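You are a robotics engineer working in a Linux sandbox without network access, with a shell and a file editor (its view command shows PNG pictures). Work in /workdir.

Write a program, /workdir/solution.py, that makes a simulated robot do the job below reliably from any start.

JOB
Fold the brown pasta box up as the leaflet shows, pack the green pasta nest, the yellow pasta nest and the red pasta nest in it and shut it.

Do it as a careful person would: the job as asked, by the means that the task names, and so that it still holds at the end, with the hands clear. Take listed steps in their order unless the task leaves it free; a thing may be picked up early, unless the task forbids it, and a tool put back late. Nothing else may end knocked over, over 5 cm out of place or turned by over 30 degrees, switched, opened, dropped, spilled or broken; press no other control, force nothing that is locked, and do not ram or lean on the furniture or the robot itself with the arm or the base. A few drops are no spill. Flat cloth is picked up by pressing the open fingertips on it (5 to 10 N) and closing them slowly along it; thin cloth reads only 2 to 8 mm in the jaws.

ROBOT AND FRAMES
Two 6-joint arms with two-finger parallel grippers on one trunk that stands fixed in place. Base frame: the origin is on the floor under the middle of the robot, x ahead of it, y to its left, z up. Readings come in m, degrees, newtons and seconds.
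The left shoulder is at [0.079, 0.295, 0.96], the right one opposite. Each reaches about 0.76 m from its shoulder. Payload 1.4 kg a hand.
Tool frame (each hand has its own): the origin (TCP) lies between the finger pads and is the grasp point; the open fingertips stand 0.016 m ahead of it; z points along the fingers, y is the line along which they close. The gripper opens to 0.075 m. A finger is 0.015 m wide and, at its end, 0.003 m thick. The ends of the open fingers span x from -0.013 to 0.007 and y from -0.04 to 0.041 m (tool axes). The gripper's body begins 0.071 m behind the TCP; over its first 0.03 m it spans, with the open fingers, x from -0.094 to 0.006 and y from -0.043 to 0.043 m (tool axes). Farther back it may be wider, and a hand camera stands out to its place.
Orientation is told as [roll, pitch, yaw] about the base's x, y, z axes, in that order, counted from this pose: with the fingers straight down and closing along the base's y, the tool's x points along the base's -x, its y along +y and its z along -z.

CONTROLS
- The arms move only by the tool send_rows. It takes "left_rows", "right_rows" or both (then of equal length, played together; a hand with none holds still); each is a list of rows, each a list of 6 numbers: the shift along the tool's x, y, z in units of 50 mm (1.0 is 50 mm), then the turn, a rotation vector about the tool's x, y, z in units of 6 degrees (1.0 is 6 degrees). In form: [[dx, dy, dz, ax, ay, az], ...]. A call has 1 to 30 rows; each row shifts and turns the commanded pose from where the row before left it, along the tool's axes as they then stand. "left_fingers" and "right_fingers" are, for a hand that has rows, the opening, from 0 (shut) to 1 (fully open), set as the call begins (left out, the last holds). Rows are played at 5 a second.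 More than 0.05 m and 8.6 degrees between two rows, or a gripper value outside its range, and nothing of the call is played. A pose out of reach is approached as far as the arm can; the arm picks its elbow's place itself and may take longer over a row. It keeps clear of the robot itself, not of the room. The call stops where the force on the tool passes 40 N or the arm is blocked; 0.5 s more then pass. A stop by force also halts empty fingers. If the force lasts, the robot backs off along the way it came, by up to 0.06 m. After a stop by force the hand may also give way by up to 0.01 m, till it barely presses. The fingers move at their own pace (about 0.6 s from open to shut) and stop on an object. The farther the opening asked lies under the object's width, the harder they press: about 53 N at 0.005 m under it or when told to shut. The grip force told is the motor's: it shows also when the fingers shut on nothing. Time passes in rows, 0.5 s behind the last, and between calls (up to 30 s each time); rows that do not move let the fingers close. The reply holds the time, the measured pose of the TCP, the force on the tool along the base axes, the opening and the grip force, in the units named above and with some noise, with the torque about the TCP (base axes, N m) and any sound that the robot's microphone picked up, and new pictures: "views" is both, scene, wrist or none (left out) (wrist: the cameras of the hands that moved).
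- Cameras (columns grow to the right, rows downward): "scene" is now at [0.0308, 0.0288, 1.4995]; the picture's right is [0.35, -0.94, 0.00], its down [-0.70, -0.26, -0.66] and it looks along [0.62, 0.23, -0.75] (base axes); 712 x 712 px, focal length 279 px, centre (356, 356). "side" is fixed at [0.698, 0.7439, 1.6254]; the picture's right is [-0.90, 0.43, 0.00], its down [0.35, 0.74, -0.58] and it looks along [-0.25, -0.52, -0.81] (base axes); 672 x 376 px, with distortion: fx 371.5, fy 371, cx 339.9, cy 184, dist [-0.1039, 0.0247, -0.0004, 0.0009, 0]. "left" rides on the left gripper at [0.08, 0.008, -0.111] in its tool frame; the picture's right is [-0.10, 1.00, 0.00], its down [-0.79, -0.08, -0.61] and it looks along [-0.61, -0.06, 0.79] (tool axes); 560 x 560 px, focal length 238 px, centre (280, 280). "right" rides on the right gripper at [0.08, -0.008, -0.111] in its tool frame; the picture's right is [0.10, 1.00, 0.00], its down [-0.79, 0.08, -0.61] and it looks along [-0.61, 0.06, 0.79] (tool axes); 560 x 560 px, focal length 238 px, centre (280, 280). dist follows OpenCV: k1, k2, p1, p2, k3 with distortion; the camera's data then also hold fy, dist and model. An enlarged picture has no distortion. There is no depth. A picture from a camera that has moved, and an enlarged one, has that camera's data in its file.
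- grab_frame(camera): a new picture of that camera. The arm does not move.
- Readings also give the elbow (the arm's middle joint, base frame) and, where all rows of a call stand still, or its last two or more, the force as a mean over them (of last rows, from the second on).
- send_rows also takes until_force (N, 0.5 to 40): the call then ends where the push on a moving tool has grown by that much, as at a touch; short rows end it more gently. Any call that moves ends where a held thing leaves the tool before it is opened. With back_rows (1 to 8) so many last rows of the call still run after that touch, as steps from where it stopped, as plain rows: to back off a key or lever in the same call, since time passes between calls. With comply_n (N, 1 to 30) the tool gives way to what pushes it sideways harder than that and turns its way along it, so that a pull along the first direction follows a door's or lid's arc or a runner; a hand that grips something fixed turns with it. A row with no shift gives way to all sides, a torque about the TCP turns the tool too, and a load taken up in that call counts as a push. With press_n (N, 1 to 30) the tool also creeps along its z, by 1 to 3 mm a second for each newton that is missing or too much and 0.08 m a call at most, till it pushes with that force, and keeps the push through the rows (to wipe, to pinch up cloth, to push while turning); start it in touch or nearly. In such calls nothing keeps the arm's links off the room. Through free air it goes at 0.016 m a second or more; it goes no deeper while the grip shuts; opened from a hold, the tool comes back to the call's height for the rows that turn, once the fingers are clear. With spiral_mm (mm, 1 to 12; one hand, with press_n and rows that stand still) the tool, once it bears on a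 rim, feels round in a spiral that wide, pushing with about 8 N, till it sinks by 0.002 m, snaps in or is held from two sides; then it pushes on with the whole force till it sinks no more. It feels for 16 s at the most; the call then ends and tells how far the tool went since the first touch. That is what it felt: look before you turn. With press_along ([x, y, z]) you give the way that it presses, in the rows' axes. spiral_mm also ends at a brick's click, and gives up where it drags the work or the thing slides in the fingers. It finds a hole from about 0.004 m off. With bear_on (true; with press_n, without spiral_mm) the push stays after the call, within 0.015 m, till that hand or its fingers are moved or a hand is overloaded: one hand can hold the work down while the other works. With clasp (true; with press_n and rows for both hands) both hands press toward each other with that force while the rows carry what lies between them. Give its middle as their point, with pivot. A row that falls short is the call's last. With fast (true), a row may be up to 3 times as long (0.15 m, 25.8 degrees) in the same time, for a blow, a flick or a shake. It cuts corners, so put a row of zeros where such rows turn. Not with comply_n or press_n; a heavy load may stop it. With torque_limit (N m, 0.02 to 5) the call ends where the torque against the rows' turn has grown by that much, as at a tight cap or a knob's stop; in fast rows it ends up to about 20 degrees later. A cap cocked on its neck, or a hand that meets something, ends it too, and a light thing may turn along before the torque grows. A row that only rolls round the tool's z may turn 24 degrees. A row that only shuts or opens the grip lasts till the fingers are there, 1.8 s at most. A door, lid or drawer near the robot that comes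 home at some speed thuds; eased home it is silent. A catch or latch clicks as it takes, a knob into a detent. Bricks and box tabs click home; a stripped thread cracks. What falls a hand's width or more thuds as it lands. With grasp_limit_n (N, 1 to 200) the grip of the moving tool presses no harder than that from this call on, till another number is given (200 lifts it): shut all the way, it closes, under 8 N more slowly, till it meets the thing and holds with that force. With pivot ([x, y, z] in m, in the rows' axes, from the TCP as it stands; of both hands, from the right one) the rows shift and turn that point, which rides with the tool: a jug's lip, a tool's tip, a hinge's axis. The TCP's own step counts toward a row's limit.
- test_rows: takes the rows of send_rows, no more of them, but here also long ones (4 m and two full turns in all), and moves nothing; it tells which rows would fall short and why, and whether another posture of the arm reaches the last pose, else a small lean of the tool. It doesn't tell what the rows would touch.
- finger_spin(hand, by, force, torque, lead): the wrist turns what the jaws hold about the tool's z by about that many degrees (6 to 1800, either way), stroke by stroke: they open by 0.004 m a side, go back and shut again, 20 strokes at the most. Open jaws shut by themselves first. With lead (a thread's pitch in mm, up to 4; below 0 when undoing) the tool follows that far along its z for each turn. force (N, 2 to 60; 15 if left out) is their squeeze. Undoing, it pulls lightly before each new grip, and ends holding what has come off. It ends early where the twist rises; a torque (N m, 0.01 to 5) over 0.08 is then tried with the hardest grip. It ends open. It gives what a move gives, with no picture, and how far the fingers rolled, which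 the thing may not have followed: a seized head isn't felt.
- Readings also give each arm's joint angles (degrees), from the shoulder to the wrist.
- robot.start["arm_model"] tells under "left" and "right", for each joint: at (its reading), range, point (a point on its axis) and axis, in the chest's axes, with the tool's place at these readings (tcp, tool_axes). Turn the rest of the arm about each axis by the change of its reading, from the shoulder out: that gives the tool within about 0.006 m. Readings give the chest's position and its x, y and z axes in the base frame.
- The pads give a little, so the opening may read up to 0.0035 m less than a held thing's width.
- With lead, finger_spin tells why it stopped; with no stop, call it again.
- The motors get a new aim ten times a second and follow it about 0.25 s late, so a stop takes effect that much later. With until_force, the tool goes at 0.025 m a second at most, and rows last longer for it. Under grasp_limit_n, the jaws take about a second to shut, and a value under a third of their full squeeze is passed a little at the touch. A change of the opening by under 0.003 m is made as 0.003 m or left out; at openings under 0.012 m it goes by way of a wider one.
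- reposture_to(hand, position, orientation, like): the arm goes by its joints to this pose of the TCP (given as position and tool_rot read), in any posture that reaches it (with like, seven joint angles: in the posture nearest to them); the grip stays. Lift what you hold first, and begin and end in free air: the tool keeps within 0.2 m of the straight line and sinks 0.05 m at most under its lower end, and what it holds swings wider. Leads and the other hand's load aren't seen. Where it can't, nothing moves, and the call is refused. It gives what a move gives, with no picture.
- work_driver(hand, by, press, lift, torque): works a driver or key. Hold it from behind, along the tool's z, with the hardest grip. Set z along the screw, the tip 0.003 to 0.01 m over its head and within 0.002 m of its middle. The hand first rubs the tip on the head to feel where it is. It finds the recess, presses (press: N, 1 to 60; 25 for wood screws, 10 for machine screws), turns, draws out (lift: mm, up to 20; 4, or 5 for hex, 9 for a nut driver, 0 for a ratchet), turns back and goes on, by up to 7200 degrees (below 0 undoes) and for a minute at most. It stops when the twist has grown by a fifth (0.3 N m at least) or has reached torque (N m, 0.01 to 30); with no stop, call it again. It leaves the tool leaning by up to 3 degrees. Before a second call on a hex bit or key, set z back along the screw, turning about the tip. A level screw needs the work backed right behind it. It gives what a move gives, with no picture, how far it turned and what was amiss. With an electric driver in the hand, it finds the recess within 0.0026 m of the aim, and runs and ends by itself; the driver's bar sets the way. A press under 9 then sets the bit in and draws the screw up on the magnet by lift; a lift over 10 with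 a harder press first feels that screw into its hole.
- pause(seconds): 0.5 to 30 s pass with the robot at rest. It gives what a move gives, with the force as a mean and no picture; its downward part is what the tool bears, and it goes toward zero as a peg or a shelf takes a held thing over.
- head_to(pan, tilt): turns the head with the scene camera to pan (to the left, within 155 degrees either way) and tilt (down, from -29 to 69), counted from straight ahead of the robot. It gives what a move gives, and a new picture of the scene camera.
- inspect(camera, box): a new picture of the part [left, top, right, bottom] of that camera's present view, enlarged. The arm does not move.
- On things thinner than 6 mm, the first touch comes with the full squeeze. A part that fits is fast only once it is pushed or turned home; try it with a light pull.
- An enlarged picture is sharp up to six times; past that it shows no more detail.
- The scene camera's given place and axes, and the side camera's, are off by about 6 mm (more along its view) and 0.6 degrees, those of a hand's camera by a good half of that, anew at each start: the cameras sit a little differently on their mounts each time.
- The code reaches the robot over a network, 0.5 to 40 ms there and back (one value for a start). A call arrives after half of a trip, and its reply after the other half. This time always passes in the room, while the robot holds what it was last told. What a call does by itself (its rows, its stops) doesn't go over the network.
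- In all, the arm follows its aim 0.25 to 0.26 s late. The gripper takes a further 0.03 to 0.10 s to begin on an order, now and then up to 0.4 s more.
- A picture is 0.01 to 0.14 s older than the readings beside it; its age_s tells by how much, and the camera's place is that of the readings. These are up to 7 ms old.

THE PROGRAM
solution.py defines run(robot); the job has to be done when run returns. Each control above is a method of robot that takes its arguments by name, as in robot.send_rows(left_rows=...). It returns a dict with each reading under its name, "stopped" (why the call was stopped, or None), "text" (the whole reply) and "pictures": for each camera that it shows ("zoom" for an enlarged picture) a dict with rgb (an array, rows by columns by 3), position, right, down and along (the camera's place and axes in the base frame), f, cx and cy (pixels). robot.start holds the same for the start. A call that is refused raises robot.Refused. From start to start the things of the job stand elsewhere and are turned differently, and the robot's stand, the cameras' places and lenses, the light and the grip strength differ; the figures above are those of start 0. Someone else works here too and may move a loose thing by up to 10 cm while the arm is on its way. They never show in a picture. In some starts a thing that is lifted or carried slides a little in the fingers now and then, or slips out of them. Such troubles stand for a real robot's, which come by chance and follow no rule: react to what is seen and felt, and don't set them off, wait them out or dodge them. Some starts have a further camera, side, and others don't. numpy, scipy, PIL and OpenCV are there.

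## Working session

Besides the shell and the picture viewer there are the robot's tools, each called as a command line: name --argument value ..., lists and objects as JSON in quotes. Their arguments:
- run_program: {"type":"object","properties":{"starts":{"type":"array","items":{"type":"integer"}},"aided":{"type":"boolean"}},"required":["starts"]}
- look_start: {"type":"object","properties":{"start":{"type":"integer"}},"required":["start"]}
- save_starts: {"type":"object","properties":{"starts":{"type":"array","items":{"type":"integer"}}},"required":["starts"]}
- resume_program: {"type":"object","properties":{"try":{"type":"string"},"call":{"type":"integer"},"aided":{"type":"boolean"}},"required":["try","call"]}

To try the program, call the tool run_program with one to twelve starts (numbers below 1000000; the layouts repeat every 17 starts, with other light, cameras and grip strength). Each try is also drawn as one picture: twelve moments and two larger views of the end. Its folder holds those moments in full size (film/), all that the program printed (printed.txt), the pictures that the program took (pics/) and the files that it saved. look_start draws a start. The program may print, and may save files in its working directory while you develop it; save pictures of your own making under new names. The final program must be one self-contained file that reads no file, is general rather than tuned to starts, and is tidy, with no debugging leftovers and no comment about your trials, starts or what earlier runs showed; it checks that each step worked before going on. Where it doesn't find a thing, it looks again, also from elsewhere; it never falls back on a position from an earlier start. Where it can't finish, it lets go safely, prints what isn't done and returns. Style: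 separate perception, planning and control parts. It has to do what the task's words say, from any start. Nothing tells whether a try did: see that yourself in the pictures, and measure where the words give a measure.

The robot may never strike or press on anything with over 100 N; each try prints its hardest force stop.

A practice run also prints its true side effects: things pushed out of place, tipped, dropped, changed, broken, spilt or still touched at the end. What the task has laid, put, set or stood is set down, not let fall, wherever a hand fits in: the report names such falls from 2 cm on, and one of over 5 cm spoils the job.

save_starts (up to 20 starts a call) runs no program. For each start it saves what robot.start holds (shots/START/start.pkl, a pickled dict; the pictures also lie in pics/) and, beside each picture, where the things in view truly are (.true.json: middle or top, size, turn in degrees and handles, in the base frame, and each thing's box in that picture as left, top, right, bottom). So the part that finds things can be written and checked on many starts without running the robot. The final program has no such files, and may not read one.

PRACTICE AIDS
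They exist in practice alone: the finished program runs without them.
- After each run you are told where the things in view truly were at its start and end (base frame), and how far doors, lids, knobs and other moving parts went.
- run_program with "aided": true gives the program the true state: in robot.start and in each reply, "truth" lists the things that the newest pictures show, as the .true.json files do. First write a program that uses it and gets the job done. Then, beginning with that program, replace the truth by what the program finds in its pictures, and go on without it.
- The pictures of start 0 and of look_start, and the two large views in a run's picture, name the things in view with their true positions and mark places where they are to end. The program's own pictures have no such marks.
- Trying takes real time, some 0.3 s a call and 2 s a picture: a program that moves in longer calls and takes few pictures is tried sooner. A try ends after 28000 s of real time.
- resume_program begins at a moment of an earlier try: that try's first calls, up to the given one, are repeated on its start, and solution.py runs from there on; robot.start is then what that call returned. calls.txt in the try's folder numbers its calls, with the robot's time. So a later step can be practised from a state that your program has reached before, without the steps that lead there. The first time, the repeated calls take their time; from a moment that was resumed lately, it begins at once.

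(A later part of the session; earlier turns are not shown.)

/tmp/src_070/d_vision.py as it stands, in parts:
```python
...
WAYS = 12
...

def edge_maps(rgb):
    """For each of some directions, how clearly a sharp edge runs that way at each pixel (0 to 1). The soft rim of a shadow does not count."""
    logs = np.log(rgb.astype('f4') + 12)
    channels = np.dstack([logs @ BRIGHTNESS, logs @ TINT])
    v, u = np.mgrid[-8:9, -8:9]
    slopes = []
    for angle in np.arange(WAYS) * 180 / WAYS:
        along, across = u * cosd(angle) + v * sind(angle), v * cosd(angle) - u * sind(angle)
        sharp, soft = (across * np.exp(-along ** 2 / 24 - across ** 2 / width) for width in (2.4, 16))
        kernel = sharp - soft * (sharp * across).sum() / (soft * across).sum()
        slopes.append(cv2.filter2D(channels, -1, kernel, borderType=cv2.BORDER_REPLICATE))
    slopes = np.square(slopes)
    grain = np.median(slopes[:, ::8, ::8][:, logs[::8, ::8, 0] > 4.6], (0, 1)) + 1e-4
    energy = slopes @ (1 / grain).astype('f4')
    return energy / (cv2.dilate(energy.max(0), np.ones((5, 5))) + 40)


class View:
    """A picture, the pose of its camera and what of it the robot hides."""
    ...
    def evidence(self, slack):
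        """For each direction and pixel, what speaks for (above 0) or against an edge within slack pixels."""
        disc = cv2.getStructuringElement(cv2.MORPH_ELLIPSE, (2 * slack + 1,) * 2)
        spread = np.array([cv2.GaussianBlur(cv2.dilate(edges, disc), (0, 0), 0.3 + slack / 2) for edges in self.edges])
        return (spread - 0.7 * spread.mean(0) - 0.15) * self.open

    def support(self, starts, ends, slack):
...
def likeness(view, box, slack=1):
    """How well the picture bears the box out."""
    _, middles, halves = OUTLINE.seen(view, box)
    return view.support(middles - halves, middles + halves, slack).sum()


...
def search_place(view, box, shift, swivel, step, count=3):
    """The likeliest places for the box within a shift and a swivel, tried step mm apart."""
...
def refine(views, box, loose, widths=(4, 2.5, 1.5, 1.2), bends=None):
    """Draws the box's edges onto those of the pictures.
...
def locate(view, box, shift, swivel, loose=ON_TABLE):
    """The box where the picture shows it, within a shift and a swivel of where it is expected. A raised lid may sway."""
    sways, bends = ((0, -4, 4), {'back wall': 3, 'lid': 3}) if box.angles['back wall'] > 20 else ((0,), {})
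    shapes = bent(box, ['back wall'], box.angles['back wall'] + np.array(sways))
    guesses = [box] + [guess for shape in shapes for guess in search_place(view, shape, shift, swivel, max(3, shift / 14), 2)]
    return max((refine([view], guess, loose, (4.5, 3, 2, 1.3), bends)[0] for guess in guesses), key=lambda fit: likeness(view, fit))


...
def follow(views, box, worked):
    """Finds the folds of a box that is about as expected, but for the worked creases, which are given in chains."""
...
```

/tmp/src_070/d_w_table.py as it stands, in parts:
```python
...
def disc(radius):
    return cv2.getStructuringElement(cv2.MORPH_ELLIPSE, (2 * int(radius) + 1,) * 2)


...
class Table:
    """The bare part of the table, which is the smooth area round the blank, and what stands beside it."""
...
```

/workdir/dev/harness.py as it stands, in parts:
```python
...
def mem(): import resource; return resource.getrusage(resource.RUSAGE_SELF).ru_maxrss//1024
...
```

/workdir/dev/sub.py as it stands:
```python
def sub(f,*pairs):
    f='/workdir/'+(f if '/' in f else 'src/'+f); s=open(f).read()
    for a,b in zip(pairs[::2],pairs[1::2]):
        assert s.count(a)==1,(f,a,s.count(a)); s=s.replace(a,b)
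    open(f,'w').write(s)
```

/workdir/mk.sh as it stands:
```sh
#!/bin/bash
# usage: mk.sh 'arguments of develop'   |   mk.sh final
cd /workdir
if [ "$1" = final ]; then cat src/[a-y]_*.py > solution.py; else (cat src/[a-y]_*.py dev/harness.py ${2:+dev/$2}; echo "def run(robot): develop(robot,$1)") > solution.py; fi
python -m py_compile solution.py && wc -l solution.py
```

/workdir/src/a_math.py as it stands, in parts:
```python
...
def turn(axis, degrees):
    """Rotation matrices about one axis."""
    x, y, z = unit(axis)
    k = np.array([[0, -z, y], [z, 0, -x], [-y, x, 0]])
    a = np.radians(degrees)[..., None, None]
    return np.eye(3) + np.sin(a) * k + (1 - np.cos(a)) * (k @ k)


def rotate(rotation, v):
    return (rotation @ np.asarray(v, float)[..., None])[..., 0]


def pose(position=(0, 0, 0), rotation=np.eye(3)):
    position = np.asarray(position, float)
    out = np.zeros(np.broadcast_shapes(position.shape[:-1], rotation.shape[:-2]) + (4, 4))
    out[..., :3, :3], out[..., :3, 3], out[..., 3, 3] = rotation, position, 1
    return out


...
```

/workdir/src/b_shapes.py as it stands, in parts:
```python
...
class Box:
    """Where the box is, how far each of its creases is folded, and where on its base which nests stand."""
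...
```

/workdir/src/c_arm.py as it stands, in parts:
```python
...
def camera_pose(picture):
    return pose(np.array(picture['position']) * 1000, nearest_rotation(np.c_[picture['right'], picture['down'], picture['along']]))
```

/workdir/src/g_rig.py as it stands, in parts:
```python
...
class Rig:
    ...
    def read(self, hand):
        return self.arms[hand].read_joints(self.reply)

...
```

```bash
cd /workdir; cat src/d_w_table.py src/d_x_calib.py; sed -n '/def placing/,/def remoteness/p' src/e_plan.py | tail -32; ls runs/072_start0 runs/072_start0/pics | head -40
```

```text
# ======================================================================================
# Perception: the table and the nests
# ======================================================================================

NEST_HUES = {'green': 88, 'yellow': 44, 'red': 8}


class Chart:
    """What a picture shows of a level plane, as seen from straight above, scale mm to a cell."""

    def __init__(self, view, centre, reach, scale):
        self.corner, self.scale = centre - [reach, reach, 0], scale
        self.points = self.at(np.moveaxis(np.mgrid[:int(2 * reach / scale), :int(2 * reach / scale)], 0, -1))
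        self.rgb = cv2.remap(view.rgb, view.project(self.points).astype('f4'), None, cv2.INTER_LINEAR)
        self.shown = view.shows(self.points.reshape(-1, 3)).reshape(self.rgb.shape[:2])
        logs = cv2.GaussianBlur(np.log(self.rgb.astype('f4') + 12), (0, 0), 0.7)
        self.slopes = np.array(np.gradient(logs, axis=(0, 1)))

    def at(self, cells):
        return self.corner + self.scale * np.concatenate([cells, 0 * cells[..., :1]], -1)

    def cells(self, points):
        cells = np.clip(np.round((points - self.corner)[..., :2] / self.scale), 0, len(self.rgb) - 1).astype(int)
        return cells[..., 0], cells[..., 1]

    def hull(self, mask):
        """The corners of the convex outline of the cells, anticlockwise."""
        ring = cv2.convexHull(np.argwhere(mask).astype('i4'))
        return self.at(cv2.approxPolyDP(ring, 6 / self.scale, True)[:, 0].astype(float))


def disc(radius):
    return cv2.getStructuringElement(cv2.MORPH_ELLIPSE, (2 * int(radius) + 1,) * 2)


def opened(mask, radius):
    return cv2.morphologyEx(mask.astype('u1'), cv2.MORPH_OPEN, disc(radius)) > 0


def closed(mask, radius):
    return cv2.morphologyEx(mask.astype('u1'), cv2.MORPH_CLOSE, disc(radius)) > 0


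def patches(mask, least):
    count, labels, stats, _ = cv2.connectedComponentsWithStats(mask.astype('u1'), connectivity=4)
    return [labels == i for i in np.argsort(-stats[:, 4]) if i and stats[i, 4] >= least]


class Table:
    """The bare part of the table, which is the smooth area round the blank, and what stands beside it."""

    def __init__(self, view, box):
        self.height = box.frame[2, 3]
        chart = Chart(view, np.array([550, 0, self.height]), 760, 3.0)
        blank = np.min([block.distance(chart.points) for block in box.blocks().values()], 0)
        sharp = np.square(chart.slopes).sum(0).max(-1) > 0.042 ** 2
        cloth = np.median(chart.rgb[(blank > 10) & (blank < 40) & chart.shown], 0)
        pallor = chart.rgb.min(-1) / (chart.rgb.max(-1) + 1.0)
        light = chart.rgb[..., 1] > 0.7 * cloth[1]
        pale = light & (pallor > 0.6 * cloth.min() / cloth.max() + 0.4) & (chart.rgb.max(-1) < 240)
        smooth, bare = (next(patch for patch in patches(opened(~closed(sharp, 4) & chart.shown & mask | (blank < 14), 4), 1)
                             if patch[chart.cells(box.frame[:3, 3])]) for mask in (True, ~pale))
        self.top = self._open_ended(chart, chart.hull(bare))
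        rest = opened(~smooth & chart.shown, 5)
        printed = max(patches(closed(rest & light & (pallor > 0.72), 5), 3000), default=rest & False, key=lambda patch: (patch & sharp).sum())
        self.tall = [self._stand(chart.hull(printed), box.frame[:3, 3])] if printed.any() else []
        self.low = [Block(pose(self.height * Z), chart.hull(patch)[:, :2], 0, BOARD)
                    for patch in patches(rest & (self.top.distance(chart.points) < -10), 150) if printed[patch].mean() < 0.2]

    @staticmethod
    def _open_ended(chart, ring):
        """The outline without those of its sides behind which the view is blocked."""
        top = Block(np.eye(4), ring[:, :2], -1000, 2000)
        beyond = np.linspace(ring, np.roll(ring, -1, 0), 9) + 25 * np.c_[top.normals, np.zeros(len(ring))]
        seen = chart.shown[chart.cells(beyond)].mean(0) > 0.7
        top.outline, top.normals = top.outline[seen], top.normals[seen]
        return top

    @staticmethod
    def _stand(ring, seen_from):
        """A card that leans back from the side of its outline that faces the box."""
        runs = np.roll(ring, -1, 0) - ring
        first = np.argmax(dot(np.cross(runs, Z), unit(seen_from - ring.mean(0))))
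        frame = pose(ring[first], pointing(Z, runs[first]) @ turn(X, -22))
        return Block(frame, rectangle(-10, np.linalg.norm(runs[first]) + 10, 0, 200), -80, 310)

    def floor(self, point):
        """The height of what a nest at the point stands on."""
        boards = [block for block in self.low if np.ptp(block.outline, axis=0).max() > 150]
        return self.height + BOARD * any(block.distance(np.r_[point[:2], self.height]) < 10 for block in boards)


def find_nests(view, centre, reach):
    """The middles of the nests' tops, by colour, taken to lie at the height of centre."""
    chart = Chart(view, centre, reach, 1.0)
    down, right = chart.slopes.mean(-1) * cv2.erode(chart.shown.astype('u1'), disc(2))
    strength = np.hypot(down, right) ** 2 + 0.05 ** 2
    v, u = np.mgrid[-28:29, -28:29]
    ring = ((np.hypot(u, v) > 5) & (np.hypot(u, v) < NEST_RADIUS)).astype('f4')
    ring /= ring.sum()
    angles = 2 * np.arctan2(u, v)
    rings = (cv2.filter2D((down ** 2 - right ** 2) / strength, -1, ring * np.cos(angles))
             + cv2.filter2D(2 * down * right / strength, -1, ring * np.sin(angles)))
    found = {}
    for row, column in sorted(np.argwhere((rings == cv2.dilate(rings, disc(30))) & (rings > 0.32)), key=lambda cell: rings[tuple(cell)]):
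        near = np.linalg.norm(chart.points - chart.points[row, column], axis=-1) < NEST_RADIUS - 4
        hue, saturation, _ = cv2.cvtColor(chart.rgb[near & chart.shown].mean(0).astype('f4')[None, None], cv2.COLOR_RGB2HSV)[0, 0]
        if saturation > 0.25:
            found[min(NEST_HUES, key=lambda name: -cosd(hue - NEST_HUES[name]))] = chart.points[row, column]
    return found


def in_box(box, point):
    return bool(np.all(np.abs(place(inverse(box.frame), point)[:2]) < (85, 70)))


def nests_in(view, table, box, centre, reach):
    """The feet of the nests that a picture shows within reach of the centre, by colour."""
    eye, found = view.frame[:3, 3], {}
    for colour, top in find_nests(view, np.r_[centre[:2], table.height + BOARD / 2 + NEST_HEIGHT], reach).items():
        floor = table.height + CARD if in_box(box, top) else table.floor(top)
        found[colour] = eye + (top - eye) * (floor + NEST_HEIGHT - eye[2]) / (top[2] - eye[2]) - NEST_HEIGHT * Z
    return found


# ======================================================================================
# Perception: how the arms and cameras truly stand
# ======================================================================================

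def level(frame, height=None):
    """The frame set flat on the table."""
    position = frame[:3, 3] if height is None else (*frame[:2, 3], height)
    return pose(position, pointing(Z, frame[:3, 0]))


class Sighting:
    """The flat blank as one camera saw it. A hand's camera comes with the joints' readings and aims."""

    def __init__(self, view, arm=None, readings=None, aims=None):
        self.view, self.arm, self.readings, self.aims = view, arm, readings, aims
        self.relative = self.whitener = self.quality = None

    def fit(self, boxes, loose, widths):
        """Fits the blank from each first guess and keeps the best."""
        fits = [refine([self.view], box, loose, some) for box in boxes for some in widths]
        box, information = max(fits, key=lambda fit: likeness(self.view, fit[0]))
        self.relative, self.quality = inverse(self.view.frame) @ box.frame, agreement(self.view, box)[0]
        back = inverse(self.relative)
        lever = np.block([[back[:3, :3], np.cross(np.eye(3), back[:3, 3]) @ back[:3, :3]], [np.zeros((3, 3)), back[:3, :3]]])
        wobble = lever * np.r_[[0.6] * 3, [0.0035] * 3] * (self.arm is not None)
        self.whitener = np.linalg.inv(np.linalg.cholesky(np.linalg.inv(information / 4 + 1e-6 * np.eye(6)) + wobble @ wobble.T))
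        return box


def calibrate(arms, head, sightings, guess):
    """Sets the arms' errors so that all sightings agree. Gives the blank's frame and the error of the head's camera."""
    of_arm = np.r_[[0.04] * 6, [4.0] * 3, [2.5] * 3, [0.005] * 3]
    spread = np.r_[15, 15, 10, 0.035, 5, 5, 8, [0.009] * 3, of_arm, of_arm]
    groups = {arm: [sighting for sighting in sightings if sighting.arm is arm] for arm in arms.values()}
    ordered = [head] + [sighting for group in groups.values() for sighting in group]
    relatives, whiteners = np.array([each.relative for each in ordered]), np.array([each.whitener for each in ordered])

    def apply(x):
        x = x * spread
        cameras = [head.view.frame @ twist(x[4:10])]
        for (arm, group), errors in zip(groups.items(), x[10:].reshape(2, -1)):
            arm.offsets, arm.shift, arm.mount = errors[:6], errors[6:9], errors[9:]
            cameras.extend(arm.eye(np.array([each.readings for each in group]), np.array([each.aims for each in group])))
        return pose(x[:3]) @ guess @ twist(x[3] * np.eye(6)[5]), x[4:10], np.array(cameras)

    def misfit(x):
        frame, _, cameras = apply(x)
        return np.r_[rotate(whiteners, untwist(inverse(frame) @ cameras @ relatives)).ravel(), x]

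    x = np.zeros(len(spread))
    for loss in ('soft_l1', 'cauchy'):
        x = least_squares(misfit, x, loss=loss, f_scale=1.5, ftol=1e-4).x
    frame, head_error, cameras = apply(x)
    expected = {each: Box(each.view.frame @ inverse(camera) @ frame) for each, camera in zip(ordered, cameras)}
    return frame, head_error, expected


def survey(arms, head, sightings, box):
    """Finds the blank in each picture and calibrates, then does both again from the better guesses."""
    for sighting in sightings:
        sighting.fit(search_place(sighting.view, box, 40, 9, 5, 2) + [box], (15, 15, 12, 4, 4, 4), [(16, 12, 9, 6, 4, 2.5, 1.5, 1.2)])
    for sighting, expected in calibrate(arms, head, sightings, box.frame)[2].items():
        guesses = [expected, Box(sighting.view.frame @ sighting.relative)]
        sighting.fit(guesses, (4, 4, 4, 1, 1, 1), [(5, 3.5, 2.5, 1.5, 1.2), (2.5, 1.5, 1.2)])
    frame, head_error, _ = calibrate(arms, head, sightings, box.frame)
    return Box(frame), head_error
        least = min(self.standing_room(box, box.frame), 12) - 1
        free = np.concatenate([self.standing_room(box, part) for part in np.array_split(frames, 25)]) > least
        places, frames = places[free], frames[free]
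        pairs = KDTree(places / steps).query_pairs(1.1, np.inf, output_type='ndarray').T
        lengths = np.linalg.norm((places[pairs[0]] - places[pairs[1]]) / (200, 200, 60), axis=1)
        start = np.abs(places).sum(1).argmin()
        efforts, before = dijkstra(csr_matrix((lengths, pairs), (len(places),) * 2), False, start, True)
        shapes = [box] + [choices.boxes[-1] for choices in ways(box) if choices]
        for goal in np.argsort(efforts)[1:]:
            if efforts[goal] + 0.7 + good >= best:
                break
            there = min(self.standing_room(shape, frames[goal]) for shape in shapes) > 12 and self.plan(box.at(frames[goal]), ways)
            if efforts[goal] + 0.7 + cost_of(there) < best:
                path = [goal]
                while before[path[-1]] != start:
                    path.append(before[path[-1]])
                if toward := self.move(box, frames[path], least - 4):
                    best, plan, move = efforts[goal] + 0.7 + cost_of(there), there, toward
        return (plan, move) if plan or steps[0] < 40 else self.placing(box, ways, good, (17, 17, 7))

    def move(self, box, frames, least):
        """A stroke that takes the box straight to one of the frames, of which the first are the most welcome."""
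        best, found = np.inf, None
        for rank, frame in enumerate(frames):
            passed = np.array([between(box.frame, frame, share) for share in np.linspace(0, 1, 13)])
            if min(rank, 1) + rank / 4 < best and self.standing_room(box, passed).min() > least:
                for stroke in filter(None, map(self.single, moving_ways([box.at(each) for each in passed[::2]]))):
                    if min(rank, 1) + rank / 4 + stroke.cost < best:
                        best, found = min(rank, 1) + rank / 4 + stroke.cost, stroke
        return found

    def remoteness(self, point):
runs/072_start0:
calls.txt
ck
film
film.png
log.txt
looks.pkl
pics
printed.txt
solution.py
trace.pkl

runs/072_start0/pics:
000_left.json
000_left.png
000_right.json
000_right.png
000_scene.json
000_scene.png
000_side.json
000_side.png
002_scene.json
002_scene.png
003_zoom.json
003_zoom.png
006_left.json
006_left.png
008_left.json
008_left.png
011_left.json
011_left.png
013_left.json
013_left.png
016_left.json
016_left.png
018_left.json
018_left.png
021_left.json
021_left.png
023_left.json
```

```bash
cd /workdir; cp -r src /tmp/src_072; python - <<'P'
exec(open('/workdir/dev/sub.py').read())
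sub('d_vision.py',
"""    slopes = []
    for angle in np.arange(WAYS) * 180 / WAYS:
""","""    slopes = np.empty((WAYS, *channels.shape), 'f4')
    for way, angle in enumerate(np.arange(WAYS) * 180 / WAYS):
""",
"""        slopes.append(cv2.filter2D(channels, -1, kernel, borderType=cv2.BORDER_REPLICATE))
    slopes = np.square(slopes)
""","""        slopes[way] = cv2.filter2D(channels, -1, kernel, borderType=cv2.BORDER_REPLICATE) ** 2
""",
"""    return energy / (cv2.dilate(energy.max(0), np.ones((5, 5))) + 40)
""","""    energy /= cv2.dilate(energy.max(0), np.ones((5, 5))) + 40
    return energy
""",
"""        disc = cv2.getStructuringElement(cv2.MORPH_ELLIPSE, (2 * slack + 1,) * 2)
        spread = np.array([cv2.GaussianBlur(cv2.dilate(edges, disc), (0, 0), 0.3 + slack / 2) for edges in self.edges])
        return (spread - 0.7 * spread.mean(0) - 0.15) * self.open
""","""        spread = [cv2.GaussianBlur(cv2.dilate(edges, disc(slack)), (0, 0), 0.3 + slack / 2) for edges in self.edges]
        usual = 0.7 * sum(spread) / WAYS + 0.15
        return np.array([((each - usual) * self.open).astype('f2') for each in spread])
""",
"""def edge_maps(rgb):""","""def disc(radius):
    return cv2.getStructuringElement(cv2.MORPH_ELLIPSE, (2 * int(radius) + 1,) * 2)


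def edge_maps(rgb):""")
sub('d_w_table.py',"""def disc(radius):
    return cv2.getStructuringElement(cv2.MORPH_ELLIPSE, (2 * int(radius) + 1,) * 2)


""","")
P
cat dev/ck.py; cat dev/sub.py; python - <<'P'
from PIL import Image
import glob
for f in sorted(glob.glob('/workdir/runs/072_start0/pics/*.png'))[:40:3]: print(f[-14:],Image.open(f).size,end='; ')
P
```

```text
import os,glob,pickle,sys
os.chdir('/tmp/w')
for f in sorted(glob.glob('/workdir/src/[a-y]_*.py'))+['/workdir/dev/harness.py']: exec(compile(open(f).read(),f,'exec'))
def V(*a): return np.array(a,float)
def loadck(path):
    c=pickle.load(open(path,'rb')); arms={h:Arm(c['start'],h) for h in HANDS}
    for n,a in arms.items(): a.offsets,a.shift,a.mount=c['arms'][n]
    t=c['table']; table=make(Table,dict(height=t[0],top=make(Block,t[1]),tall=[make(Block,b) for b in t[2]],low=[make(Block,b) for b in t[3]]))
    pl=Planner(arms,table); pl.nests=[nest_block(p) for p in c["job"]["loose"].values()]; return pl,Box(*c['box']),c
def sub(f,*pairs):
    f='/workdir/'+(f if '/' in f else 'src/'+f); s=open(f).read()
    for a,b in zip(pairs[::2],pairs[1::2]):
        assert s.count(a)==1,(f,a,s.count(a)); s=s.replace(a,b)
    open(f,'w').write(s)
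s/000_left.png (560, 560); s/000_side.png (672, 376); s/006_left.png (560, 560); s/013_left.png (560, 560); s/021_left.png (560, 560); /033_right.png (560, 560); /041_right.png (560, 560); /048_right.png (560, 560); /055_right.png (560, 560); s/067_zoom.png (560, 560); s/081_zoom.png (712, 712); s/084_zoom.png (712, 712); /088_right.png (560, 560); s/101_zoom.png (560, 560); 
```

```bash
cd /workdir; mkdir -p /tmp/w; cat > /tmp/m1.py <<'P'
exec(open('/workdir/dev/ck.py').read())
import json
from PIL import Image
print('start',mem())
def pic(f):
    d=json.load(open(f[:-4]+'.json')); d['rgb']=np.array(Image.open(f).convert('RGB')); return d
p=pic('/workdir/runs/072_start0/pics/002_scene.png'); print({k:v for k,v in p.items() if k!='rgb'})
view=View(p,camera_pose(p),np.zeros((0,4)))
g=search_place(view, Box(pose(rotate(turn(Z, 3), (420, 50, 750)))), 280, 180, 14); print('search',mem())
box=max((refine([view], x, (20, 20, 6, 0.6, 0.6, 5))[0] for x in g), key=lambda fit: likeness(view, fit)); print('refine',mem(),box.frame[:3,3])
t=Table(view,box); print('table',mem())
vs=[]
for i in range(5):
    v=View(p,camera_pose(p),np.zeros((0,4))); b=locate(v,box,24,8); vs.append(v); print('locate',mem())
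b=follow(vs[-3:],box,[('front wall','wall top','inner wall'),('back wall','lid')]); print('follow',mem())
P
python /tmp/m1.py
```

```text
start 96
{'position': [0.0282, 0.004, 1.4895], 'right': [0.0538, -0.9986, 0.0], 'down': [-0.8275, -0.0446, -0.5597], 'along': [0.5589, 0.0301, -0.8287], 'f': 278.9, 'cx': 356.0, 'cy': 356.0, 'age_s': 0.087}
search 216
refine 216 [428.7 181.1 753. ]
table 243
locate 243
locate 303
locate 338
locate 350
locate 350
follow 394
```

```bash
cd /workdir; ./mk.sh 'truth=False'
```

```text
2550 solution.py
```

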